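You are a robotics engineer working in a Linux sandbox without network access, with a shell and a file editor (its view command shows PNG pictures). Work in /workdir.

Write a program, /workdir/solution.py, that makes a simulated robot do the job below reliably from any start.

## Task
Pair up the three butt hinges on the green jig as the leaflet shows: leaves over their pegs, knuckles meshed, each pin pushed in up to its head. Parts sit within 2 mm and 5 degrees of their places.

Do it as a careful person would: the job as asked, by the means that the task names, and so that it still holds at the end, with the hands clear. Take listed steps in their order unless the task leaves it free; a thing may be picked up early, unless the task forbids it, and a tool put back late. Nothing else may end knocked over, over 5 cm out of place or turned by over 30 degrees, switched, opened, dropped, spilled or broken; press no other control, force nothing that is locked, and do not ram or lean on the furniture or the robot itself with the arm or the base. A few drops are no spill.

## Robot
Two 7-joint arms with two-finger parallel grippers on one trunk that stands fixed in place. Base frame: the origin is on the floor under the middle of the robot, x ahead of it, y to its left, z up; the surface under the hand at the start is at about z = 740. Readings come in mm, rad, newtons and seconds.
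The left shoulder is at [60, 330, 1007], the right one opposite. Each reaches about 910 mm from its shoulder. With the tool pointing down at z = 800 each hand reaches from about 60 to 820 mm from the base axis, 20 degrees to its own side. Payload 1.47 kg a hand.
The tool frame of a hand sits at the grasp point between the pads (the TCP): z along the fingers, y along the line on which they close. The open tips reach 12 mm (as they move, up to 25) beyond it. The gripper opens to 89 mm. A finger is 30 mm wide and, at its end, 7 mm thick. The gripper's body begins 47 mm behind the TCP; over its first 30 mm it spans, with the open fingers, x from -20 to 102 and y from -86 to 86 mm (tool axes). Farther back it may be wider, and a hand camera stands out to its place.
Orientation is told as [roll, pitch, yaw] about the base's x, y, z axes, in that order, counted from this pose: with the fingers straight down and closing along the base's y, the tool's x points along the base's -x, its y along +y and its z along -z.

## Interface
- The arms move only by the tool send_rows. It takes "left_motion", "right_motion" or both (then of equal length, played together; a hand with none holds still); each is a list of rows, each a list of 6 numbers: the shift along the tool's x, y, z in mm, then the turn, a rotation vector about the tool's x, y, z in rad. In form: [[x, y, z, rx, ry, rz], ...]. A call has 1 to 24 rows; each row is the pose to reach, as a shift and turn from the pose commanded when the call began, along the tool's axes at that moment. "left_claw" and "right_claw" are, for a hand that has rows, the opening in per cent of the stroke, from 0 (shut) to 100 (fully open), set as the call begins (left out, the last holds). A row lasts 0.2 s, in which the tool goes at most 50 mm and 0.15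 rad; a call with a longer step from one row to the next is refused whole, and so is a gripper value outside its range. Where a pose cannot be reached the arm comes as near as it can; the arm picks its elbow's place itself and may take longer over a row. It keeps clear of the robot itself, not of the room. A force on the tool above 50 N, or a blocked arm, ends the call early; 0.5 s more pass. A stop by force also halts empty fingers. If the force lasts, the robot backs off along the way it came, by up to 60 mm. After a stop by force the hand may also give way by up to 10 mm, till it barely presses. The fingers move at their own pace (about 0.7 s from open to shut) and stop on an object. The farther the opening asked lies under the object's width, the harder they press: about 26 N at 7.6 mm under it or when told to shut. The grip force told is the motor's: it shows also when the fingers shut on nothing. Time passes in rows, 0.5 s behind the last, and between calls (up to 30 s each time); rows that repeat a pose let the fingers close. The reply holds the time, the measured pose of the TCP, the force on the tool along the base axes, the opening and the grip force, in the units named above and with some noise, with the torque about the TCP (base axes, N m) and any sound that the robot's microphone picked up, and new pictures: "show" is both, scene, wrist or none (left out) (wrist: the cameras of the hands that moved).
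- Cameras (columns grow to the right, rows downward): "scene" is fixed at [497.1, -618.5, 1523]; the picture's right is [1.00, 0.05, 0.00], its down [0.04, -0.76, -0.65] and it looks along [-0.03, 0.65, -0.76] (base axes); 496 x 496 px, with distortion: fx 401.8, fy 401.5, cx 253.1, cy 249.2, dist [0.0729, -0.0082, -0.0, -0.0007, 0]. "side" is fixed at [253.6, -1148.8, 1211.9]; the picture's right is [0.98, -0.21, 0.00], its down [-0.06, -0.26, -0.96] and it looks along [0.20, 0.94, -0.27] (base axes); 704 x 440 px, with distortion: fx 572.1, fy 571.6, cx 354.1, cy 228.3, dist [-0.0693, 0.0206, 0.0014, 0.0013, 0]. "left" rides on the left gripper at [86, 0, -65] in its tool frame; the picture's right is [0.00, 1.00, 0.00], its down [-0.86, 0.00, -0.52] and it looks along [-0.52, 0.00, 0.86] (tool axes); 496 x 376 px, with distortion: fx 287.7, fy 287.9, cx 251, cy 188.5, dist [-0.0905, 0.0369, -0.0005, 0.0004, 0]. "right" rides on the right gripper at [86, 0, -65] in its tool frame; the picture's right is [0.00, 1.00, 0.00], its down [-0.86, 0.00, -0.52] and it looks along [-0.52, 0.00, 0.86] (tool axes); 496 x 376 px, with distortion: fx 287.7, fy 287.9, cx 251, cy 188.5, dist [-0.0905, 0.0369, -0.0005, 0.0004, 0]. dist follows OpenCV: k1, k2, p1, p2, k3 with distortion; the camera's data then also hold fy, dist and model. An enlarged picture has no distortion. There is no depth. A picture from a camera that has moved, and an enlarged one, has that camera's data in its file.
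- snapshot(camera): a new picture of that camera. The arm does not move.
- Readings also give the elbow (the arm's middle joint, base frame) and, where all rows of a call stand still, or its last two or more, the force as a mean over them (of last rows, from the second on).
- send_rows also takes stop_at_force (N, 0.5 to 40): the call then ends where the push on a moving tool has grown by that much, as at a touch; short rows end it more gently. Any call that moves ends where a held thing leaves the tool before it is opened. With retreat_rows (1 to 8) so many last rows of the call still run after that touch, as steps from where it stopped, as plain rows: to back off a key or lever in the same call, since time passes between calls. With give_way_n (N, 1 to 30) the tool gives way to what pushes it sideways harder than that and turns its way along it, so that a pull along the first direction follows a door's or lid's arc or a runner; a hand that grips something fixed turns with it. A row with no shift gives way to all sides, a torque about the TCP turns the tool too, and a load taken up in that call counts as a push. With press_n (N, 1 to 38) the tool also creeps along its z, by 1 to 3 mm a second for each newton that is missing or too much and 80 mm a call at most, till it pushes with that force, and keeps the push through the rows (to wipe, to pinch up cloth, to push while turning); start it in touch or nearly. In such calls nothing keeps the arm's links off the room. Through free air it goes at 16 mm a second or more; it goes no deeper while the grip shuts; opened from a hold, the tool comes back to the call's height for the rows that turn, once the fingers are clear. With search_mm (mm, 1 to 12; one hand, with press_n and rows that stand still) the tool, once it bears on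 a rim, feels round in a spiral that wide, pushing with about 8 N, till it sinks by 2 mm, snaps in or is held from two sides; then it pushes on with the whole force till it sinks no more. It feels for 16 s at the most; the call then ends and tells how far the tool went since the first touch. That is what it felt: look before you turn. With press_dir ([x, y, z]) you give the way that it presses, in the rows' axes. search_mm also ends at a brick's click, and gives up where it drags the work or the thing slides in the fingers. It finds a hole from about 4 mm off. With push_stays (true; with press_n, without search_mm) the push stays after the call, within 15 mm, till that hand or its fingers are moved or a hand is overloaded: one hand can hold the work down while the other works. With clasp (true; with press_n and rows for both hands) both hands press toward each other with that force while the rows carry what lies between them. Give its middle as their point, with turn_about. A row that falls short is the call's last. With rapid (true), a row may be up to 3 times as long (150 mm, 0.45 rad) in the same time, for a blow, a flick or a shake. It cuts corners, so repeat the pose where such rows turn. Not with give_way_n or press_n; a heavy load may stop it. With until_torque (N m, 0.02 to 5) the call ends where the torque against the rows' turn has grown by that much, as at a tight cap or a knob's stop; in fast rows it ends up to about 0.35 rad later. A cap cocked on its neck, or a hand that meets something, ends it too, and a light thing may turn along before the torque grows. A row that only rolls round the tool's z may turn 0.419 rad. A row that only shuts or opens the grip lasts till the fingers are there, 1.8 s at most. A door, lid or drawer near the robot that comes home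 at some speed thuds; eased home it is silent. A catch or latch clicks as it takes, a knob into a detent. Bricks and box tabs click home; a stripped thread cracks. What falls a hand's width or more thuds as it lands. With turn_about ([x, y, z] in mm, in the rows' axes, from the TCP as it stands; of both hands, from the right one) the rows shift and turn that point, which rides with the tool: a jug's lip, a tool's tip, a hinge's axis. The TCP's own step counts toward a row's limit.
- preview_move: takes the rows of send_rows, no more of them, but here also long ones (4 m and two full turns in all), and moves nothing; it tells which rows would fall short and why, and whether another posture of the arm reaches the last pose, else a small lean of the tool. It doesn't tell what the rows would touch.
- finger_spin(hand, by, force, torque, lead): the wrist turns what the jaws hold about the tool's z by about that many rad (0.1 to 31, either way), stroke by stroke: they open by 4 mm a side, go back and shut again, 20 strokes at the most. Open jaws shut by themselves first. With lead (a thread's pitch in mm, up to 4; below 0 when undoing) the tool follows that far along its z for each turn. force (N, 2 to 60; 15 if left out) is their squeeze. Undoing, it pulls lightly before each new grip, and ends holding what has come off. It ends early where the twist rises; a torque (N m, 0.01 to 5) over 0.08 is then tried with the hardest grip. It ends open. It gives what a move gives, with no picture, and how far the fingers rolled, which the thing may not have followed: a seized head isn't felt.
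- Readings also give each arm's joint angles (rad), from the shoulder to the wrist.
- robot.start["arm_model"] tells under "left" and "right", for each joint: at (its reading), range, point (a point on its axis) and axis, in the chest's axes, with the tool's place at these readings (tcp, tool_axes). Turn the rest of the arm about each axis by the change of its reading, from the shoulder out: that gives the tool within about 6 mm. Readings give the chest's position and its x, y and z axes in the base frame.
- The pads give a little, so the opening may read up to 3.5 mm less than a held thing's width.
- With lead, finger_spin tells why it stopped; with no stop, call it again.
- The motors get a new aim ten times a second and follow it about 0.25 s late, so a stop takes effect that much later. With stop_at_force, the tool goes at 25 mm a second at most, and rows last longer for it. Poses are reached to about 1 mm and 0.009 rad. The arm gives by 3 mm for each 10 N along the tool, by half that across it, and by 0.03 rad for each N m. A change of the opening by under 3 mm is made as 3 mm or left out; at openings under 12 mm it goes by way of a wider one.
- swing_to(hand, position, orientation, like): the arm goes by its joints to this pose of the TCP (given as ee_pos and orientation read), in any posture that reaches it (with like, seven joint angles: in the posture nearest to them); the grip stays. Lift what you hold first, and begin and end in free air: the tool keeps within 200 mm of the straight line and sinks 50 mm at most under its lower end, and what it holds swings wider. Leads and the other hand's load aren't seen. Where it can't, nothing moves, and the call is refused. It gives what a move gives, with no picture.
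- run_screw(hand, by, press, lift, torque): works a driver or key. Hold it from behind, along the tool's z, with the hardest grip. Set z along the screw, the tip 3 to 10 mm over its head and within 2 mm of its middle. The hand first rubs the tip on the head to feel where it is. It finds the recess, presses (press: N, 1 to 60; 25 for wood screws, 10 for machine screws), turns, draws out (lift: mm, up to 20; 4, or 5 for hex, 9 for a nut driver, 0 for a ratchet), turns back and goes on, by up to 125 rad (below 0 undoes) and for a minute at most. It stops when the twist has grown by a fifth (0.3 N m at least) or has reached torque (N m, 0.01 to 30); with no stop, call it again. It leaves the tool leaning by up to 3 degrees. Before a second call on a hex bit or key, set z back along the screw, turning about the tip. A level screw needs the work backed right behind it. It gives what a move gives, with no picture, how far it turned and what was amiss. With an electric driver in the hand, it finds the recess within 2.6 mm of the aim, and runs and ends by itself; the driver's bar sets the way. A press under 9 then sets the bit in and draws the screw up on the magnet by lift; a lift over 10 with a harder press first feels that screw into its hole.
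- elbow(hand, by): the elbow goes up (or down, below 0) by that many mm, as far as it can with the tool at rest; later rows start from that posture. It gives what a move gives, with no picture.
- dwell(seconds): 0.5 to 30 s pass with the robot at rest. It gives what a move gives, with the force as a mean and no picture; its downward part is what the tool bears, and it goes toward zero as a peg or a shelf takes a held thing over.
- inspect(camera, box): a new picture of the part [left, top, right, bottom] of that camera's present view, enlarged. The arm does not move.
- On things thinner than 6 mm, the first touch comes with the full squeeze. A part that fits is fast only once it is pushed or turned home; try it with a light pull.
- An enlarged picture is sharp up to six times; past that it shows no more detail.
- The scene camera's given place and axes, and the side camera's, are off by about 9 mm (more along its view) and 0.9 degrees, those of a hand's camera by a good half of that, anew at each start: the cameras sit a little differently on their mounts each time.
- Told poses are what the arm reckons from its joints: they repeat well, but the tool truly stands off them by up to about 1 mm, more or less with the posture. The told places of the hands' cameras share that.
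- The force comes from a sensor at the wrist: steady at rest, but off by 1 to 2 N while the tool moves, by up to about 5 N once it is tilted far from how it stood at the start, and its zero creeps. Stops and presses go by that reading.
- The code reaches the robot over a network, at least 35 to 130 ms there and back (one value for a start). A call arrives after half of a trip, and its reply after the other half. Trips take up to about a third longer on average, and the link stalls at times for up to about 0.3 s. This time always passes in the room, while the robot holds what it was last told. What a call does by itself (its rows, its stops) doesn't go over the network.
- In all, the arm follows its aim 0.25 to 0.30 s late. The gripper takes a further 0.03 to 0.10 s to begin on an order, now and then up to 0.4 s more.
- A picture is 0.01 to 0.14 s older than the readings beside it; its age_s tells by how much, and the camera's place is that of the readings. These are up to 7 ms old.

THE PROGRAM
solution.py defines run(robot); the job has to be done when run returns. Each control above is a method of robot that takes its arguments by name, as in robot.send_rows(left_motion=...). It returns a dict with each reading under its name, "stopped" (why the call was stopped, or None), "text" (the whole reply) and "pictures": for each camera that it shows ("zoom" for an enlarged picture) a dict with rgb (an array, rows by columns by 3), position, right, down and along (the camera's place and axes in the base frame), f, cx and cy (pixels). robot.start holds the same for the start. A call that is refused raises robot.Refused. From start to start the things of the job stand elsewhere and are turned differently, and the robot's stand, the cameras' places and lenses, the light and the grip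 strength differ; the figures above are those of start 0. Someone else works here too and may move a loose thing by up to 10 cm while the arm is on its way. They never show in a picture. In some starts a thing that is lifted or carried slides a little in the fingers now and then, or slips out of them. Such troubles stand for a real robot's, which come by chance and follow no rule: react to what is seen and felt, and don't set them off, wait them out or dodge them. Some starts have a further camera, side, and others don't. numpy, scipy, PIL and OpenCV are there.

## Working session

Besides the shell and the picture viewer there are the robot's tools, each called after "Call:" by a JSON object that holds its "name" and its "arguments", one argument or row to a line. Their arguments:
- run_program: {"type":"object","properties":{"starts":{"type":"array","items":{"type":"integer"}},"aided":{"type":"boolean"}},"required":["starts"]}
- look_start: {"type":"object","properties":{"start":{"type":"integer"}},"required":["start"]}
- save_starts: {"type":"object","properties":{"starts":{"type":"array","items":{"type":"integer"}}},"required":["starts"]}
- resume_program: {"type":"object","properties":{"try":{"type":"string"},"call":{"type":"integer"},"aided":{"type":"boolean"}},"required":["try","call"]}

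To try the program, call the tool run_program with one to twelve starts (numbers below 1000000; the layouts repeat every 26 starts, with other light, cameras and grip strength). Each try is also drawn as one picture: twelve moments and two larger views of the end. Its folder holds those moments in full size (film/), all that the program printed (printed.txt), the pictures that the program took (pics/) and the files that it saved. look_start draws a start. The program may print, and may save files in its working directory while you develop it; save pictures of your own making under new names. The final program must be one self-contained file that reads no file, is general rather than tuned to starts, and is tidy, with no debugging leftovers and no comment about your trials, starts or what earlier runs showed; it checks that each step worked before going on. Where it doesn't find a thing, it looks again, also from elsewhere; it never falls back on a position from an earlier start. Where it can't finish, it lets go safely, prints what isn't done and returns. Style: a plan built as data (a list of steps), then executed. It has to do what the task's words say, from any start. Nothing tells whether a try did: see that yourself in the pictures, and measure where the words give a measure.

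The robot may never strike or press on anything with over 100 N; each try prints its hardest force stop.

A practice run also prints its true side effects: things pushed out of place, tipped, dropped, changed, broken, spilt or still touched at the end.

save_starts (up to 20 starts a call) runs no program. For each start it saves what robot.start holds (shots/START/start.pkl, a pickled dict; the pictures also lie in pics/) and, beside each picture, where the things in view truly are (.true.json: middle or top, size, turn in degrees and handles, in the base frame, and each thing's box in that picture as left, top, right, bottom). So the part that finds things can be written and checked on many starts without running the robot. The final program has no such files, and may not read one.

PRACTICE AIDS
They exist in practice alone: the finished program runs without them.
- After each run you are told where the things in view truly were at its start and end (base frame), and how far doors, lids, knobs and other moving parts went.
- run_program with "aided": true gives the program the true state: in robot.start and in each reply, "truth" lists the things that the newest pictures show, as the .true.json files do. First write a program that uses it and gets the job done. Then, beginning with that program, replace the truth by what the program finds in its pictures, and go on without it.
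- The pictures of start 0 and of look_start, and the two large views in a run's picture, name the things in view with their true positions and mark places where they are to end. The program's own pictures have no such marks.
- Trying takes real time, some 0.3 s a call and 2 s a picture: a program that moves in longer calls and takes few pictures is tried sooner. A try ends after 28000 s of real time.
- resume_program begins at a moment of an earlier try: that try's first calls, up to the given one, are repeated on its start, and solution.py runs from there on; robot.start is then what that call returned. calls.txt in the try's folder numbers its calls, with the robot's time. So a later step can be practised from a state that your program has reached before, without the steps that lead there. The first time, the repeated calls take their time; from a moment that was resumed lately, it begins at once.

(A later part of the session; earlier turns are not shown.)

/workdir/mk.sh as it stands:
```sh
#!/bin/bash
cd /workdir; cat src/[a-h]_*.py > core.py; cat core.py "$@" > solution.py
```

Call:
{"name": "run_program", "arguments": {
  "starts": [130,131,132,133,134,135,136,137,138,139,140,141],
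  "aided": true
}}

```text
start 130: the program ran to its end; ended at 828 s after 497 calls; force stops 0; side effects: none; picture: runs/054_start130/film.png
truly, at the start (base frame, mm): steel three-knuckle leaf middle [378.0, 135.0, 768.0], turned 61.0 degrees; steel two-knuckle leaf middle [466.0, -189.0, 768.0], turned -123.0 degrees; steel button-head pin middle [690.0, -162.0, 765.0], turned -94.0 degrees; brass three-knuckle leaf middle [448.0, 260.0, 768.0], turned 61.0 degrees; brass two-knuckle leaf middle [426.0, -249.0, 768.0], turned -123.0 degrees; brass button-head pin middle [681.0, -212.0, 765.0], turned -94.0 degrees; black three-knuckle leaf middle [413.0, 198.0, 768.0], turned 61.0 degrees; black two-knuckle leaf middle [505.0, -129.0, 768.0], turned -123.0 degrees; black button-head pin middle [671.0, -261.0, 765.0], turned -94.0 degrees; parts board middle [466.0, -189.0, 751.0], turned -123.0 degrees; parts board middle [413.0, 198.0, 751.0], turned -119.0 degrees; pin cradle middle [678.0, -211.0, 752.0], turned -94.0 degrees; grooved roller middle [529.0, -500.0, 748.0], turned -90.0 degrees
truly, at the end (base frame, mm): steel three-knuckle leaf middle [664.0, 154.0, 780.0], turned 90.0 degrees; steel two-knuckle leaf middle [664.0, 122.0, 780.0], turned -90.0 degrees; steel button-head pin middle [657.0, 138.0, 780.0], turned -90.0 degrees; brass three-knuckle leaf middle [658.0, 55.0, 780.0], turned 90.0 degrees; brass two-knuckle leaf middle [658.0, 26.0, 780.0], turned -90.0 degrees; brass button-head pin middle [651.0, 40.0, 780.0], turned -90.0 degrees; black three-knuckle leaf middle [652.0, -45.0, 780.0], turned 90.0 degrees; black two-knuckle leaf middle [652.0, -71.0, 780.0], turned -90.0 degrees; black button-head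 pin middle [646.0, -58.0, 780.0], turned -90.0 degrees; parts board middle [466.0, -189.0, 751.0], turned -123.0 degrees; parts board middle [413.0, 198.0, 751.0], turned -119.0 degrees; grooved roller middle [529.0, -500.0, 748.0], turned -90.0 degrees; pin cradle middle [678.0, -211.0, 752.0], turned -94.0 degrees; grooved roller middle [514.0, -575.0, 748.0], turned -90.0 degrees; grooved roller middle [599.0, -545.0, 748.0], turned -90.0 degrees
Could not lay the steel two-knuckle leaf over its pegs: it slipped out of the fingers.
All three hinges are paired up.

start 131: the program ran to its end; ended at 566 s after 366 calls; force stops 0; side effects: none; picture: runs/054_start131/film.png
truly, at the start (base frame, mm): steel three-knuckle leaf middle [543.0, 152.0, 768.0], turned 82.0 degrees; steel two-knuckle leaf middle [578.0, -256.0, 768.0], turned -123.0 degrees; steel button-head pin middle [745.0, -251.0, 765.0], turned -90.0 degrees; brass three-knuckle leaf middle [564.0, 294.0, 768.0], turned 82.0 degrees; brass two-knuckle leaf middle [539.0, -317.0, 768.0], turned -123.0 degrees; brass button-head pin middle [739.0, -301.0, 765.0], turned -90.0 degrees; black three-knuckle leaf middle [554.0, 223.0, 768.0], turned 82.0 degrees; black two-knuckle leaf middle [617.0, -196.0, 768.0], turned -123.0 degrees; black button-head pin middle [733.0, -351.0, 765.0], turned -90.0 degrees; parts board middle [578.0, -256.0, 751.0], turned -123.0 degrees; parts board middle [554.0, 223.0, 751.0], turned -98.0 degrees
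truly, at the end (base frame, mm): steel three-knuckle leaf middle [714.0, 104.0, 780.0], turned 90.0 degrees; steel two-knuckle leaf middle [714.0, 72.0, 780.0], turned -90.0 degrees; steel button-head pin middle [707.0, 88.0, 780.0], turned -90.0 degrees; brass three-knuckle leaf middle [708.0, 5.0, 780.0], turned 90.0 degrees; brass two-knuckle leaf middle [708.0, -24.0, 780.0], turned -90.0 degrees; brass button-head pin middle [701.0, -10.0, 780.0], turned -90.0 degrees; black three-knuckle leaf middle [702.0, -95.0, 780.0], turned 90.0 degrees; black two-knuckle leaf middle [702.0, -121.0, 780.0], turned -90.0 degrees; black button-head pin middle [695.0, -108.0, 780.0], turned -90.0 degrees; parts board middle [554.0, 223.0, 751.0], turned -98.0 degrees; parts board middle [578.0, -256.0, 751.0], turned -123.0 degrees; grooved roller middle [579.0, -550.0, 748.0], turned -90.0 degrees; grooved roller middle [564.0, -625.0, 748.0], turned -90.0 degrees
Could not push the brass pin in up to its head: it slipped out of the fingers.
All three hinges are paired up.

start 132: the program ran to its end; ended at 572 s after 333 calls; force stops 0; side effects: none; picture: runs/054_start132/film.png
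truly, at the start (base frame, mm): steel three-knuckle leaf middle [535.0, 74.0, 768.0], turned 111.0 degrees; steel two-knuckle leaf middle [490.0, -315.0, 768.0], turned -124.0 degrees; steel button-head pin middle [692.0, -271.0, 765.0], turned -81.0 degrees; brass three-knuckle leaf middle [485.0, 208.0, 768.0], turned 111.0 degrees; brass two-knuckle leaf middle [450.0, -374.0, 768.0], turned -124.0 degrees; brass button-head pin middle [694.0, -321.0, 765.0], turned -81.0 degrees; black three-knuckle leaf middle [510.0, 141.0, 768.0], turned 111.0 degrees; black two-knuckle leaf middle [531.0, -255.0, 768.0], turned -124.0 degrees; black button-head pin middle [696.0, -372.0, 765.0], turned -81.0 degrees; parts board middle [510.0, 141.0, 751.0], turned -69.0 degrees; parts board middle [490.0, -315.0, 751.0], turned -124.0 degrees
truly, at the end (base frame, mm): steel three-knuckle leaf middle [664.0, 104.0, 780.0], turned 90.0 degrees; steel two-knuckle leaf middle [664.0, 72.0, 780.0], turned -90.0 degrees; steel button-head pin middle [657.0, 88.0, 780.0], turned -90.0 degrees; brass three-knuckle leaf middle [658.0, 4.0, 780.0], turned 90.0 degrees; brass two-knuckle leaf middle [658.0, -24.0, 780.0], turned -90.0 degrees; brass button-head pin middle [652.0, -10.0, 780.0], turned -90.0 degrees; black three-knuckle leaf middle [652.0, -95.0, 780.0], turned 90.0 degrees; black two-knuckle leaf middle [652.0, -121.0, 780.0], turned -90.0 degrees; black button-head pin middle [645.0, -108.0, 780.0], turned -90.0 degrees; parts board middle [490.0, -315.0, 751.0], turned -124.0 degrees; parts board middle [510.0, 141.0, 751.0], turned -69.0 degrees; grooved roller middle [529.0, -550.0, 748.0], turned -90.0 degrees; pin cradle middle [692.0, -322.0, 752.0],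 turned -81.0 degrees; grooved roller middle [514.0, -625.0, 748.0], turned -90.0 degrees; grooved roller middle [599.0, -595.0, 748.0], turned -90.0 degrees
All three hinges are paired up.

start 133: the program ran to its end; ended at 599 s after 374 calls; force stops 0; side effects: none; picture: runs/054_start133/film.png
truly, at the start (base frame, mm): steel three-knuckle leaf middle [472.0, 322.0, 768.0], turned 53.0 degrees; steel two-knuckle leaf middle [422.0, -161.0, 768.0], turned -107.0 degrees; steel button-head pin middle [701.0, -157.0, 765.0], turned -84.0 degrees; brass three-knuckle leaf middle [559.0, 437.0, 768.0], turned 53.0 degrees; brass two-knuckle leaf middle [402.0, -230.0, 768.0], turned -107.0 degrees; brass button-head pin middle [701.0, -208.0, 765.0], turned -84.0 degrees; black three-knuckle leaf middle [515.0, 380.0, 768.0], turned 53.0 degrees; black two-knuckle leaf middle [443.0, -92.0, 768.0], turned -107.0 degrees; black button-head pin middle [700.0, -258.0, 765.0], turned -84.0 degrees; brass wire guide middle [509.0, -685.0, 756.0], turned -90.0 degrees; grooved roller middle [519.0, -600.0, 748.0], turned -90.0 degrees; brass wire guide middle [509.0, -780.0, 756.0], turned -90.0 degrees; grooved roller middle [514.0, -525.0, 748.0], turned -90.0 degrees; grooved roller middle [604.0, -575.0, 748.0], turned -90.0 degrees; grooved roller middle [599.0, -495.0, 748.0], turned -90.0 degrees; grooved roller middle [529.0, -450.0, 748.0], turned -90.0 degrees
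truly, at the end (base frame, mm): steel three-knuckle leaf middle [664.0, 204.0, 780.0], turned 90.0 degrees; steel two-knuckle leaf middle [664.0, 172.0, 780.0], turned -90.0 degrees; steel button-head pin middle [658.0, 188.0, 780.0], turned -90.0 degrees; brass three-knuckle leaf middle [658.0, 105.0, 780.0], turned 90.0 degrees; brass two-knuckle leaf middle [658.0, 75.0, 780.0], turned -90.0 degrees; brass button-head pin middle [651.0, 90.0, 780.0], turned -90.0 degrees; black three-knuckle leaf middle [652.0, 5.0, 780.0], turned 91.0 degrees; black two-knuckle leaf middle [652.0, -21.0, 780.0], turned -90.0 degrees; black button-head pin middle [646.0, -8.0, 780.0], turned -90.0 degrees; parts board middle [422.0, -161.0, 751.0], turned -107.0 degrees; parts board middle [515.0, 380.0, 751.0], turned -127.0 degrees; grooved roller middle [529.0, -450.0, 748.0], turned -90.0 degrees; grooved roller middle [514.0, -525.0, 748.0], turned -90.0 degrees; pin cradle middle [699.0, -208.0, 752.0], turned -83.0 degrees; grooved roller middle [599.0, -495.0, 748.0], turned -90.0 degrees
Could not push the brass pin in up to its head: it slipped out of the fingers.
All three hinges are paired up.

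start 134: the program ran to its end; ended at 662 s after 366 calls; force stops 0; side effects: none; picture: runs/054_start134/film.png
truly, at the start (base frame, mm): steel three-knuckle leaf middle [518.0, 31.0, 768.0], turned 100.0 degrees; steel two-knuckle leaf middle [453.0, -242.0, 768.0], turned -96.0 degrees; steel button-head pin middle [672.0, -284.0, 765.0], turned -64.0 degrees; brass three-knuckle leaf middle [493.0, 173.0, 768.0], turned 100.0 degrees; brass two-knuckle leaf middle [446.0, -313.0, 768.0], turned -96.0 degrees; brass button-head pin middle [688.0, -332.0, 765.0], turned -64.0 degrees; black three-knuckle leaf middle [505.0, 102.0, 768.0], turned 100.0 degrees; black two-knuckle leaf middle [460.0, -170.0, 768.0], turned -96.0 degrees; black button-head pin middle [705.0, -379.0, 765.0], turned -64.0 degrees; parts board middle [505.0, 102.0, 751.0], turned -80.0 degrees; parts board middle [453.0, -242.0, 751.0], turned -96.0 degrees
truly, at the end (base frame, mm): steel three-knuckle leaf middle [714.0, 54.0, 780.0], turned 90.0 degrees; steel two-knuckle leaf middle [714.0, 22.0, 780.0], turned -90.0 degrees; steel button-head pin middle [708.0, 38.0, 780.0], turned -90.0 degrees; brass three-knuckle leaf middle [708.0, -45.0, 780.0], turned 90.0 degrees; brass two-knuckle leaf middle [708.0, -74.0, 780.0], turned -90.0 degrees; brass button-head pin middle [701.0, -60.0, 780.0], turned -90.0 degrees; black three-knuckle leaf middle [702.0, -145.0, 780.0], turned 90.0 degrees; black two-knuckle leaf middle [702.0, -171.0, 780.0], turned -90.0 degrees; black button-head pin middle [695.0, -158.0, 780.0], turned -90.0 degrees; parts board middle [453.0, -242.0, 751.0], turned -96.0 degrees; parts board middle [505.0, 102.0,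 751.0], turned -80.0 degrees; grooved roller middle [579.0, -600.0, 748.0], turned -90.0 degrees; pin cradle middle [686.0, -332.0, 752.0], turned -64.0 degrees; grooved roller middle [564.0, -675.0, 748.0], turned -90.0 degrees
Could not lay the brass two-knuckle leaf over its pegs: it slipped out of the fingers.
All three hinges are paired up.

start 135: the program ran to its end; ended at 523 s after 333 calls; force stops 0; side effects: none; picture: runs/054_start135/film.png
truly, at the start (base frame, mm): steel three-knuckle leaf middle [700.0, 321.0, 768.0], turned 70.0 degrees; steel two-knuckle leaf middle [600.0, -262.0, 768.0], turned -66.0 degrees; steel button-head pin middle [754.0, -176.0, 765.0], turned -90.0 degrees; brass three-knuckle leaf middle [749.0, 457.0, 768.0], turned 70.0 degrees; brass two-knuckle leaf middle [630.0, -328.0, 768.0], turned -66.0 degrees; brass button-head pin middle [749.0, -226.0, 765.0], turned -90.0 degrees; black three-knuckle leaf middle [724.0, 389.0, 768.0], turned 70.0 degrees; black two-knuckle leaf middle [571.0, -197.0, 768.0], turned -66.0 degrees; black button-head pin middle [743.0, -276.0, 765.0], turned -90.0 degrees; parts board middle [600.0, -262.0, 751.0], turned -66.0 degrees; parts board middle [724.0, 389.0, 751.0], turned -110.0 degrees
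truly, at the end (base frame, mm): steel three-knuckle leaf middle [764.0, 154.0, 780.0], turned 90.0 degrees; steel two-knuckle leaf middle [764.0, 122.0, 780.0], turned -90.0 degrees; steel button-head pin middle [757.0, 138.0, 780.0], turned -90.0 degrees; brass three-knuckle leaf middle [758.0, 55.0, 780.0], turned 90.0 degrees; brass two-knuckle leaf middle [758.0, 26.0, 780.0], turned -90.0 degrees; brass button-head pin middle [751.0, 40.0, 780.0], turned -90.0 degrees; black three-knuckle leaf middle [752.0, -45.0, 780.0], turned 90.0 degrees; black two-knuckle leaf middle [752.0, -71.0, 780.0], turned -90.0 degrees; black button-head pin middle [745.0, -58.0, 780.0], turned -90.0 degrees; parts board middle [600.0, -262.0, 751.0], turned -66.0 degrees; grooved roller middle [629.0, -500.0, 748.0], turned -90.0 degrees
All three hinges are paired up.

start 136: the program ran to its end; ended at 533 s after 335 calls; force stops 0; side effects: none; picture: runs/054_start136/film.png
truly, at the start (base frame, mm): steel three-knuckle leaf middle [699.0, 252.0, 768.0], turned 93.0 degrees; steel two-knuckle leaf middle [505.0, -233.0, 768.0], turned -81.0 degrees; steel button-head pin middle [675.0, -241.0, 765.0], turned -80.0 degrees; brass three-knuckle leaf middle [691.0, 396.0, 768.0], turned 93.0 degrees; brass two-knuckle leaf middle [516.0, -305.0, 768.0], turned -81.0 degrees; brass button-head pin middle [678.0, -292.0, 765.0], turned -80.0 degrees; black three-knuckle leaf middle [695.0, 324.0, 768.0], turned 93.0 degrees; black two-knuckle leaf middle [495.0, -162.0, 768.0], turned -81.0 degrees; black button-head pin middle [682.0, -342.0, 765.0], turned -80.0 degrees; parts board middle [505.0, -233.0, 751.0], turned -81.0 degrees; pin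 cradle middle [676.0, -292.0, 752.0], turned -80.0 degrees
truly, at the end (base frame, mm): steel three-knuckle leaf middle [714.0, 104.0, 780.0], turned 90.0 degrees; steel two-knuckle leaf middle [714.0, 72.0, 780.0], turned -90.0 degrees; steel button-head pin middle [707.0, 88.0, 780.0], turned -90.0 degrees; brass three-knuckle leaf middle [708.0, 4.0, 780.0], turned 90.0 degrees; brass two-knuckle leaf middle [708.0, -25.0, 780.0], turned -90.0 degrees; brass button-head pin middle [702.0, -10.0, 780.0], turned -90.0 degrees; black three-knuckle leaf middle [702.0, -95.0, 780.0], turned 91.0 degrees; black two-knuckle leaf middle [702.0, -121.0, 780.0], turned -90.0 degrees; black button-head pin middle [696.0, -108.0, 780.0], turned -90.0 degrees; parts board middle [505.0, -233.0, 751.0], turned -81.0 degrees; grooved roller middle [579.0, -550.0, 748.0], turned -90.0 degrees; pin cradle middle [676.0, -292.0, 752.0], turned -79.0 degrees; parts board middle [695.0, 324.0, 751.0], turned -87.0 degrees; grooved roller middle [564.0, -625.0, 748.0], turned -90.0 degrees
All three hinges are paired up.

start 137: the program ran to its end; ended at 545 s after 333 calls; force stops 0; side effects: none; picture: runs/054_start137/film.png
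truly, at the start (base frame, mm): steel three-knuckle leaf middle [580.0, 228.0, 768.0], turned 124.0 degrees; steel two-knuckle leaf middle [586.0, -152.0, 768.0], turned -95.0 degrees; steel button-head pin middle [737.0, -145.0, 765.0], turned -80.0 degrees; brass three-knuckle leaf middle [499.0, 347.0, 768.0], turned 124.0 degrees; brass two-knuckle leaf middle [580.0, -224.0, 768.0], turned -95.0 degrees; brass button-head pin middle [739.0, -195.0, 765.0], turned -80.0 degrees; black three-knuckle leaf middle [540.0, 288.0, 768.0], turned 124.0 degrees; black two-knuckle leaf middle [592.0, -80.0, 768.0], turned -95.0 degrees; black button-head pin middle [742.0, -245.0, 765.0], turned -80.0 degrees; parts board middle [540.0, 288.0, 751.0], turned -56.0 degrees; brass wire guide middle [559.0, -685.0, 756.0], turned -90.0 degrees; grooved roller middle [569.0, -600.0, 748.0], turned -90.0 degrees; grooved roller middle [564.0, -525.0, 748.0], turned -90.0 degrees; brass wire guide middle [559.0, -780.0, 756.0], turned -90.0 degrees; grooved roller middle [579.0, -450.0, 748.0], turned -90.0 degrees; grooved roller middle [654.0, -575.0, 748.0], turned -90.0 degrees
truly, at the end (base frame, mm): steel three-knuckle leaf middle [714.0, 204.0, 780.0], turned 90.0 degrees; steel two-knuckle leaf middle [714.0, 172.0, 780.0], turned -90.0 degrees; steel button-head pin middle [707.0, 188.0, 780.0], turned -90.0 degrees; brass three-knuckle leaf middle [708.0, 104.0, 780.0], turned 90.0 degrees; brass two-knuckle leaf middle [708.0, 75.0, 780.0], turned -90.0 degrees; brass button-head pin middle [702.0, 90.0, 780.0], turned -90.0 degrees; black three-knuckle leaf middle [702.0, 5.0, 780.0], turned 91.0 degrees; black two-knuckle leaf middle [702.0, -21.0, 780.0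], turned -90.0 degrees; black button-head pin middle [696.0, -8.0, 780.0], turned -90.0 degrees; parts board middle [540.0, 288.0, 751.0], turned -56.0 degrees; parts board middle [586.0, -152.0, 751.0], turned -95.0 degrees; grooved roller middle [579.0, -450.0, 748.0], turned -90.0 degrees; grooved roller middle [564.0, -525.0, 748.0], turned -90.0 degrees
All three hinges are paired up.

start 138: the program ran to its end; ended at 630 s after 413 calls; force stops 0; side effects: none; picture: runs/054_start138/film.png
truly, at the start (base frame, mm): steel three-knuckle leaf middle [697.0, 195.0, 768.0], turned 90.0 degrees; steel two-knuckle leaf middle [577.0, -351.0, 768.0], turned -75.0 degrees; steel button-head pin middle [734.0, -266.0, 765.0], turned -83.0 degrees; brass three-knuckle leaf middle [696.0, 339.0, 768.0], turned 90.0 degrees; brass two-knuckle leaf middle [596.0, -421.0, 768.0], turned -75.0 degrees; brass button-head pin middle [734.0, -317.0, 765.0], turned -83.0 degrees; black three-knuckle leaf middle [696.0, 267.0, 768.0], turned 90.0 degrees; black two-knuckle leaf middle [558.0, -282.0, 768.0], turned -75.0 degrees; black button-head pin middle [735.0, -367.0, 765.0], turned -83.0 degrees; parts board middle [577.0, -351.0, 751.0], turned -75.0 degrees; parts board middle [696.0, 267.0, 751.0], turned -90.0 degrees
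truly, at the end (base frame, mm): steel three-knuckle leaf middle [714.0, 54.0, 780.0], turned 90.0 degrees; steel two-knuckle leaf middle [714.0, 22.0, 780.0], turned -90.0 degrees; steel button-head pin middle [708.0, 38.0, 780.0], turned -90.0 degrees; brass three-knuckle leaf middle [708.0, -46.0, 780.0], turned 90.0 degrees; brass two-knuckle leaf middle [708.0, -75.0, 780.0], turned -90.0 degrees; brass button-head pin middle [702.0, -60.0, 780.0], turned -90.0 degrees; black three-knuckle leaf middle [702.0, -145.0, 780.0], turned 91.0 degrees; black two-knuckle leaf middle [702.0, -171.0, 780.0], turned -90.0 degrees; black button-head pin middle [696.0, -158.0, 780.0], turned -90.0 degrees; parts board middle [577.0, -351.0, 751.0], turned -75.0 degrees; grooved roller middle [579.0, -600.0, 748.0], turned -90.0 degrees; parts board middle [696.0, 267.0, 751.0], turned -90.0 degrees; grooved roller middle [564.0, -675.0, 748.0], turned -90.0 degrees
Could not push the steel pin in up to its head: it slipped out of the fingers.
Could not push the steel pin in up to its head: it slipped out of the fingers.
Could not push the brass pin in up to its head: it slipped out of the fingers.
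All three hinges are paired up.

start 139: the program ran to its end; ended at 538 s after 339 calls; force stops 0; side effects: none; picture: runs/054_start139/film.png
truly, at the start (base frame, mm): steel three-knuckle leaf middle [607.0, 228.0, 768.0], turned 113.0 degrees; steel two-knuckle leaf middle [573.0, -202.0, 768.0], turned -122.0 degrees; steel button-head pin middle [744.0, -193.0, 765.0], turned -84.0 degrees; brass three-knuckle leaf middle [550.0, 360.0, 768.0], turned 113.0 degrees; brass two-knuckle leaf middle [535.0, -262.0, 768.0], turned -122.0 degrees; brass button-head pin middle [743.0, -243.0, 765.0], turned -84.0 degrees; black three-knuckle leaf middle [578.0, 294.0, 768.0], turned 113.0 degrees; black two-knuckle leaf middle [612.0, -141.0, 768.0], turned -122.0 degrees; black button-head pin middle [742.0, -293.0, 765.0], turned -84.0 degrees; parts board middle [578.0, 294.0, 751.0], turned -67.0 degrees; parts board middle [573.0, -202.0, 751.0], turned -122.0 degrees
truly, at the end (base frame, mm): steel three-knuckle leaf middle [714.0, 154.0, 780.0], turned 90.0 degrees; steel two-knuckle leaf middle [714.0, 122.0, 780.0], turned -90.0 degrees; steel button-head pin middle [707.0, 138.0, 780.0], turned -90.0 degrees; brass three-knuckle leaf middle [708.0, 54.0, 780.0], turned 90.0 degrees; brass two-knuckle leaf middle [708.0, 25.0, 780.0], turned -90.0 degrees; brass button-head pin middle [702.0, 40.0, 780.0], turned -90.0 degrees; black three-knuckle leaf middle [702.0, -45.0, 780.0], turned 90.0 degrees; black two-knuckle leaf middle [702.0, -71.0, 780.0], turned -90.0 degrees; black button-head pin middle [695.0, -58.0, 780.0], turned -90.0 degrees; parts board middle [573.0, -202.0, 751.0], turned -122.0 degrees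; parts board middle [578.0, 294.0, 751.0], turned -67.0 degrees; grooved roller middle [579.0, -500.0, 748.0], turned -90.0 degrees; grooved roller middle [564.0, -575.0, 748.0], turned -90.0 degrees
All three hinges are paired up.

start 140: the program ran to its end; ended at 604 s after 336 calls; force stops 0; side effects: none; picture: runs/054_start140/film.png
truly, at the start (base frame, mm): steel three-knuckle leaf middle [481.0, 74.0, 768.0], turned 109.0 degrees; steel two-knuckle leaf middle [485.0, -192.0, 768.0], turned -100.0 degrees; steel button-head pin middle [662.0, -246.0, 765.0], turned -85.0 degrees; brass three-knuckle leaf middle [435.0, 211.0, 768.0], turned 109.0 degrees; brass two-knuckle leaf middle [472.0, -263.0, 768.0], turned -100.0 degrees; brass button-head pin middle [660.0, -297.0, 765.0], turned -85.0 degrees; black three-knuckle leaf middle [458.0, 142.0, 768.0], turned 109.0 degrees; black two-knuckle leaf middle [499.0, -121.0, 768.0], turned -100.0 degrees; black button-head pin middle [658.0, -347.0, 765.0], turned -85.0 degrees; parts board middle [458.0, 142.0, 751.0], turned -71.0 degrees; parts board middle [485.0, -192.0, 751.0], turned -100.0 degrees; pin cradle middle [658.0, -296.0, 752.0], turned -85.0 degrees; grooved roller middle [529.0, -550.0, 748.0], turned -90.0 degrees; grooved roller middle [599.0, -595.0, 748.0], turned -90.0 degrees; grooved roller middle [514.0, -625.0, 748.0], turned -90.0 degrees; black slide block middle [689.0, -605.0, 754.0], turned -90.0 degrees
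truly, at the end (base frame, mm): steel three-knuckle leaf middle [664.0, 104.0, 780.0], turned 90.0 degrees; steel two-knuckle leaf middle [664.0, 72.0, 780.0], turned -90.0 degrees; steel button-head pin middle [658.0, 88.0, 780.0], turned -90.0 degrees; brass three-knuckle leaf middle [658.0, 4.0, 780.0], turned 90.0 degrees; brass two-knuckle leaf middle [658.0, -25.0, 780.0], turned -90.0 degrees; brass button-head pin middle [652.0, -10.0, 780.0], turned -90.0 degrees; black three-knuckle leaf middle [652.0, -95.0, 780.0], turned 90.0 degrees; black two-knuckle leaf middle [652.0, -121.0, 780.0], turned -90.0 degrees; black button-head pin middle [645.0, -108.0, 780.0], turned -90.0 degrees; parts board middle [485.0, -192.0, 751.0], turned -100.0 degrees; parts board middle [458.0, 142.0, 751.0], turned -71.0 degrees; grooved roller middle [529.0, -550.0, 748.0], turned -90.0 degrees; pin cradle middle [658.0, -296.0, 752.0], turned -85.0 degrees; grooved roller middle [514.0, -625.0, 748.0], turned -90.0 degrees; grooved roller middle [599.0, -595.0, 748.0], turned -90.0 degrees
All three hinges are paired up.

start 141: the program ran to its end; ended at 541 s after 336 calls; force stops 0; side effects: none; picture: runs/054_start141/film.png
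truly, at the start (base frame, mm): steel three-knuckle leaf middle [407.0, 110.0, 768.0], turned 67.0 degrees; steel two-knuckle leaf middle [415.0, -235.0, 768.0], turned -108.0 degrees; steel button-head pin middle [630.0, -226.0, 765.0], turned -97.0 degrees; brass three-knuckle leaf middle [464.0, 242.0, 768.0], turned 67.0 degrees; brass two-knuckle leaf middle [393.0, -303.0, 768.0], turned -108.0 degrees; brass button-head pin middle [617.0, -275.0, 765.0], turned -97.0 degrees; black three-knuckle leaf middle [435.0, 176.0, 768.0], turned 67.0 degrees; black two-knuckle leaf middle [437.0, -166.0, 768.0], turned -108.0 degrees; black button-head pin middle [605.0, -324.0, 765.0], turned -97.0 degrees; parts board middle [415.0, -235.0, 751.0], turned -108.0 degrees; pin cradle middle [615.0, -275.0, 752.0], turned -97.0 degrees; parts board middle [435.0, 176.0, 751.0], turned -113.0 degrees; grooved roller middle [529.0, -550.0, 748.0], turned -90.0 degrees; grooved roller middle [599.0, -595.0, 748.0], turned -90.0 degrees; grooved roller middle [514.0, -625.0, 748.0], turned -90.0 degrees
truly, at the end (base frame, mm): steel three-knuckle leaf middle [664.0, 104.0, 780.0], turned 90.0 degrees; steel two-knuckle leaf middle [664.0, 72.0, 780.0], turned -90.0 degrees; steel button-head pin middle [658.0, 88.0, 780.0], turned -90.0 degrees; brass three-knuckle leaf middle [658.0, 4.0, 780.0], turned 90.0 degrees; brass two-knuckle leaf middle [658.0, -25.0, 780.0], turned -90.0 degrees; brass button-head pin middle [652.0, -10.0, 780.0], turned -90.0 degrees; black three-knuckle leaf middle [652.0, -95.0, 780.0], turned 91.0 degrees; black two-knuckle leaf middle [652.0, -121.0, 780.0], turned -90.0 degrees; black button-head pin middle [646.0, -108.0, 780.0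], turned -90.0 degrees; parts board middle [415.0, -235.0, 751.0], turned -108.0 degrees; parts board middle [435.0, 176.0, 751.0], turned -113.0 degrees; pin cradle middle [615.0, -275.0, 752.0], turned -97.0 degrees; grooved roller middle [529.0, -550.0, 748.0], turned -90.0 degrees; grooved roller middle [514.0, -625.0, 748.0], turned -90.0 degrees; grooved roller middle [599.0, -595.0, 748.0], turned -90.0 degrees
All three hinges are paired up.
```

```bash
cd /workdir; for d in runs/054_*; do echo "$d: $(grep -c FAR $d/dev.txt) FAR; $(grep FINAL $d/dev.txt); $(grep ^END $d/dev.txt)"; done; awk '/== lay the steel two/{f=1} /== push the steel/{f=0} f' runs/054_start130/dev.txt | grep -v "^   f[0-9]\|JIG\|CROSS" | cut -c1-170 | head -70
```

```text
runs/054_start130: 2 FAR; FINAL 1.0 1.1 1.1 0.9 0.9 1.2 1.3 1.4 2.2; END calls 496 t 828.2 cpu 147
runs/054_start131: 0 FAR; FINAL 0.6 0.6 0.6 0.8 0.8 0.5 0.4 0.4 0.4; END calls 366 t 566.0 cpu 78
runs/054_start132: 10 FAR; FINAL 0.8 0.8 0.8 0.6 1.2 0.7 0.9 0.9 0.9; END calls 333 t 572.3 cpu 129
runs/054_start133: 0 FAR; FINAL 0.8 0.8 1.3 0.7 1.3 0.9 1.1 1.1 1.6; END calls 374 t 598.5 cpu 97
runs/054_start134: 7 FAR; FINAL 0.9 1.0 0.6 0.9 1.0 1.1 1.2 1.3 1.2; END calls 366 t 661.6 cpu 133
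runs/054_start135: 0 FAR; FINAL 0.6 0.6 0.6 0.3 0.3 0.5 0.5 0.5 0.5; END calls 333 t 523.0 cpu 74
runs/054_start136: 1 FAR; FINAL 0.6 0.6 0.6 0.9 0.9 0.6 0.6 0.6 0.5; END calls 335 t 533.0 cpu 75
runs/054_start137: 0 FAR; FINAL 0.9 0.9 0.9 1.2 1.2 1.3 1.0 1.0 1.4; END calls 333 t 544.9 cpu 74
runs/054_start138: 0 FAR; FINAL 1.2 1.2 0.8 0.7 0.7 0.9 0.9 0.9 1.0; END calls 413 t 629.5 cpu 82
runs/054_start139: 0 FAR; FINAL 1.6 1.5 1.5 1.6 1.5 1.4 1.3 1.3 1.3; END calls 339 t 538.0 cpu 76
runs/054_start140: 10 FAR; FINAL 1.6 1.6 2.4 1.9 1.9 2.4 1.8 1.9 1.8; END calls 336 t 604.3 cpu 143
runs/054_start141: 1 FAR; FINAL 1.1 1.0 1.9 1.2 1.1 1.8 0.9 0.9 1.8; END calls 336 t 540.7 cpu 83
== lay the steel two-knuckle leaf over its pegs call 61 t 118.3
  RECOG c69 steel two-knuckle leaf q 0.80 v2 (474 -175 761 h-33 p-0 r-0) truth-est [ 1.1 -1.   0.6] yaw 0 tilt 0
  GRIP right fitting_grip yaw -0.58 lean 0.45 roll 0.14 width 44 spare 10 ease 1.00
   c74 grasp r [ 452.7 -183.9  786.7] err [0.0 -0.1 0.5|-1 -0 1] F [0.0, 0.5, 0.0] gap 54.9  
   c75 gap 44.5 F [0.0, 0.5, 0.1] 
   SLIDE c78 carry_low steel two-knuckle leaf [-34.9 -56.1 -65.7] tilt 0 -> 159 at [618.0, -12.0, 757.0] gap 0.0
   STOP c78 swing_to stopped (right hand): the held thing left the tool; the commanded pose is now the measured one
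   TRUTH c79 steel two-knuckle leaf [618.0, -12.0, 757.0] 100.0 -> [620.0, -11.0, 751.0] 89.0 tilt 165
   c79 gap 54.9 F [-0.3, 0.7, -0.2] 
SETBACK c79 lay the steel two-knuckle leaf over its pegs : Setback it slipped out of the fingers 
== lay the steel two-knuckle leaf over its pegs call 79 t 144.2
  RECOG c86 steel two-knuckle leaf q 0.83 v2 (618 -26 758 h0 p13 r174) truth-est [ 0.4 -0.5  0.3] yaw 179 tilt 165
  RECOG c92 steel two-knuckle leaf q 0.88 v2 (618 -26 757 h0 p13 r176) truth-est [ 0.5 -0.4  0.6] yaw 179 tilt 165
  RECOG c99 steel two-knuckle leaf q 0.82 v4 (618 -26 758 h0 p13 r175) truth-est [ 0.6 -0.4 -0. ] yaw 179 tilt 165
  GRIP right fitting_grip None
  GRIP left fitting_grip None
  GRIP right righting_grip None
  GRIP left righting_grip None
  GRIP right any_grip yaw -3.13 lean -0.00 roll -0.05 width 44 spare 10 ease 1.00
   c105 grasp r [588.5 -12.  766.8] err [0.1 -0.4 0.0|-4 -2 -2] F [-0.6, 0.5, 0.2] gap 54.9  
   c106 gap 44.5 F [-1.4, 0.0, 2.1] 
  PUTDOWN at (380 -15 753 h0 p2 r172) yaw 3.14 lean 0.20 roll -0.00
   c111 set_down r [353.4   0.  766.4] err [0.8 0.0 1.3|-1 1 1] F [-0.6, 0.0, 0.4] gap 44.5 stopped in row 12 (right hand): the force on the tool changed by as much as wa
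   c112 gap 55.1 F [-0.6, 0.1, 0.1] 
  RECOG c120 steel two-knuckle leaf q 0.87 v2 (380 -15 750 h0 p0 r171) truth-est [ 1.  -0.4  0.6] yaw -179 tilt 167
  RECOG c126 steel two-knuckle leaf q 0.90 v4 (380 -15 751 h1 p-0 r169) truth-est [ 0.9 -0.3 -0. ] yaw -180 tilt 167
  GRIP right fitting_grip None
  GRIP left fitting_grip None
  GRIP right righting_grip None
  GRIP left righting_grip None
  GRIP right any_grip yaw -1.56 lean 0.00 roll -0.00 width 19 spare 10 ease 1.00
   c132 grasp r [361.1 -25.9 768.7] err [0.2 0.4 0.2|3 -6 -6] F [-0.5, 0.3, 0.0] gap 28.3  
   c133 gap 19.2 F [-0.7, 0.1, -0.2] 
  PUTDOWN at (380 -17 756 h0 p-0 r-174) yaw -1.57 lean -0.30 roll -0.00
   c138 set_down r [359.8 -33.3 768.7] err [-0.4 -0.4 1.0|2 -5 2] F [-0.6, 0.4, 0.0] gap 19.2 stopped in row 12 (right hand): the force on the tool changed by as much as 
   c139 gap 29.9 F [-0.6, 0.4, -0.4] 
  RECOG c147 steel two-knuckle leaf q 0.92 v2 (379 -18 750 h-1 p0 r171) truth-est [ 0.4 -1.2  0.6] yaw -179 tilt 167
  RECOG c153 steel two-knuckle leaf q 0.92 v4 (379 -18 751 h-0 p0 r169) truth-est [ 0.5 -1.   0.4] yaw -180 tilt 167
  GRIP right fitting_grip None
  GRIP left fitting_grip None
  GRIP right righting_grip yaw -1.58 lean -0.60 roll 0.00 width 19 spare 10 ease 1.00
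   c159 grasp r [360.4 -20.2 773.6] err [0.3 -0.3 0.3|3 -5 -1] F [-0.9, 0.5, -0.8] gap 29.1  
   c160 gap 19.2 F [-0.4, 0.9, -0.4] 
  PUTDOWN at (490 6 775 h57 p-0 r69) yaw -0.57 lean 1.15 roll -0.00
   c167 set_down r [461.1   1.6 774.2] err [0.1 -0.1 -0.2|-3 -3 -1] F [0.6, 1.0, -1.5] gap 19.2  
   c168 gap 29.6 F [0.5, 1.0, -0.6] 
  RECOG c176 steel two-knuckle leaf q 0.93 v2 (479 14 740 h60 p-0 r0) truth-est [ 0.8 -0.5 -0.4] yaw 0 tilt 0
  RECOG c182 steel two-knuckle leaf q 0.89 v4 (479 14 740 h60 p0 r-0) truth-est [ 0.8 -0.5 -0.1] yaw 0 tilt 0
  GRIP right fitting_grip yaw 1.04 lean 0.45 roll 0.04 width 44 spare 10 ease 0.99
   c187 grasp r [488.7  -6.2 767.4] err [0.9 0.1 -0.2|-0 3 -5] F [-0.9, 0.9, -0.9] gap 53.6  
   c188 gap 43.9 F [-0.4, 0.5, 1.5] 
  HELD c192 [-0.2 -0.6 -1.1|1 -8 15] sups 82 56 55 truth-est [ 0.7 -0.7  0.1] yaw 0 tilt 1 
  HELD c194 [-0.0 -0.0 0.1|-5 -2 1] sups 79 56 58 truth-est [ 0.8 -0.5  0.4] yaw 0 tilt 0 
   c195 lower_leaf r [651.4 121.3 805.3] err [-0.1 0.1 0.1|-5 1 -1] F [-0.1, 1.2, -1.6] gap 43.9  
   c196 gap 55.1 F [-0.1, 1.2, -0.5] 
  SEAT c201 steel three-knuckle leaf [-0.1 -0.1 -0.1|11 -2 1] truth-est [ 0.3 -0.5  1.1] yaw 0 tilt 0
  SEAT c201 steel two-knuckle leaf [-0.3 -0.1 -0.5|-15 -6 4] truth-est [ 0.5 -0.5  1. ] yaw 0 tilt 0
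```

View /workdir/runs/054_start130/film.png

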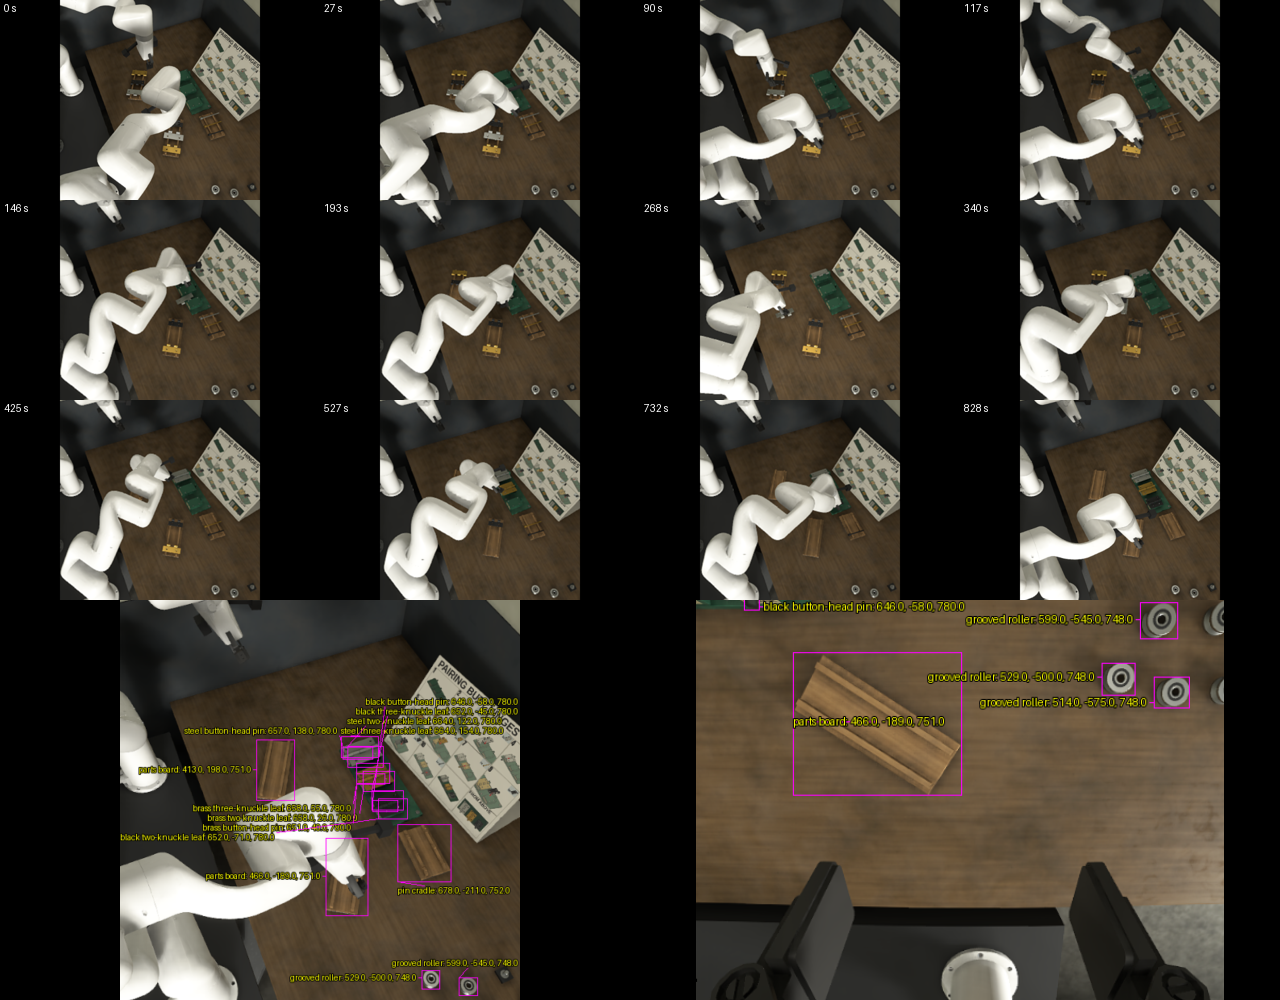

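```bash
cd /workdir; grep -H "FAR" runs/054_*/dev.txt | sed 's/runs.054_//; s/.dev.txt//' | sed 's/.*\(start[0-9]*\).*JIG \(.*\) sup \([0-9.]*\) \(.*\)/\3 \1 \2 \4/' | sort -n | head -20; grep -h "SEAT.*leaf \[" -B1 runs/05[34]_*/dev.txt | grep seat_offset | sed 's/.*sup //' | awk '{split($1,a,"/"); print a[1]}' | sort -n | head -8 | tr '\n' ' '; echo; grep -H "RECOG.*leaf q" runs/05[34]_*/dev.txt | awk '{print $8,$1,$3,$4,$5,$9}' | sort -n | head -8;  grep -H " calibrate " runs/05[34]_*/dev.txt | grep "sup .*/.* .*/.* .*/.* .*/" | sed 's/.*runs.//; s/.dev.txt.*sup/ /' | awk '{split($2,a,"/");split($3,b,"/");split($4,c,"/");split($5,d,"/");split($6,e,"/"); print (a[1]+b[1]+c[1])/3,(d[1]+e[1])/2,$1}' | sort -n | head -5
```

```text
0.56 start140 c206 [ 0.  -0.   0.2] tries 25 FAR
0.58 start134 c307 [ 0.1 -1.2  0.7] tries 25 FAR
0.59 start132 c206 [0.4 0.1 0.1] tries 25 FAR
0.59 start140 c204 [-0.2  0.5  0.1] tries 25 FAR
0.59 start140 c272 [ 0.1 -0.   0.3] tries 25 FAR
0.61 start130 c434 [ 1.1  0.9 -0.3] tries 25 FAR
0.61 start140 c274 [ 0.2 -0.   0.1] tries 25 FAR
0.62 start134 c237 [ 0.  -0.3 -0.9] tries 25 FAR
0.62 start134 c239 [-0.  -0.2  0. ] tries 25 FAR
0.62 start134 c305 [-1.3  2.5 -0.3] tries 25 FAR
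0.63 start132 c204 [-0.2  0.4 -0.1] tries 25 FAR
0.63 start134 c333 [-0.8  0.9 -0.1] tries 25 FAR
0.63 start140 c176 [-0.   0.1 -0.1] tries 25 FAR
0.63 start140 c300 [-0.   0.4  0.6] tries 25 FAR
0.65 start130 c366 [ 0.3 -0.2 -0.1] tries 25 FAR
0.65 start132 c107 [-0.1 -0.1  0.1] tries 25 FAR
0.65 start132 c109 [ 0.1  0.2 -0.1] tries 25 FAR
0.65 start132 c176 [-0.8  0.1 -0.2] tries 25 FAR
0.65 start132 c272 [-1.2  1.3 -0.6] tries 25 FAR
0.65 start134 c335 [-0.  -0.3  0. ] tries 25 FAR
0.70 0.70 0.72 0.72 0.72 0.73 0.73 0.74 
0.75 runs/053_start110/dev.txt: c91 steel three-knuckle v4
0.75 runs/054_start133/dev.txt: c48 steel three-knuckle v4
0.78 runs/054_start133/dev.txt: c42 steel three-knuckle v2
0.78 runs/054_start134/dev.txt: c199 brass two-knuckle v4
0.79 runs/053_start110/dev.txt: c64 steel three-knuckle v4
0.79 runs/053_start115/dev.txt: c42 steel three-knuckle v2
0.80 runs/053_start62/dev.txt: c42 steel three-knuckle v2
0.80 runs/054_start130/dev.txt: c69 steel two-knuckle v2
0.23 0.585 054_start141
0.26 0.545 053_start62
0.266667 0.6 054_start133
0.3 0.69 053_start116
0.316667 0.565 053_start112
```

```bash
cd /workdir; cp -r src old/src_054; ./mk.sh; wc -l solution.py; python -m pyflakes solution.py 2>&1 | head; awk 'length>120' solution.py; grep -n "open(\|pickle\|truth\|imwrite\|print(\|start [0-9]\|debug\|TODO" solution.py; python - <<'E'
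import ast,re
src=open('solution.py').read(); t=ast.parse(src)
names=[n.name for n in ast.walk(t) if isinstance(n,(ast.FunctionDef,ast.ClassDef))]+[x.id for n in t.body if isinstance(n,ast.Assign) for y in n.targets for x in ast.walk(y) if isinstance(x,ast.Name)]
names+=[a.asname or a.name for n in t.body if isinstance(n,(ast.Import,ast.ImportFrom)) for a in n.names]
print('used only once:',[n for n in names if len(re.findall(r'\b'+n+r'\b',src))<2])
E
md5sum solution.py
```

```text
1674 solution.py
python3.13: No module named pyflakes
1672:            print(f"Could not {step.title}: {setback}.")
1674:    print("Not done: " + "; ".join(step.title for step in steps) if steps else "All three hinges are paired up.")
used only once: ['__str__']
0fa63ecce2dfa50dfc0a7c1b8fb83335  solution.py
```

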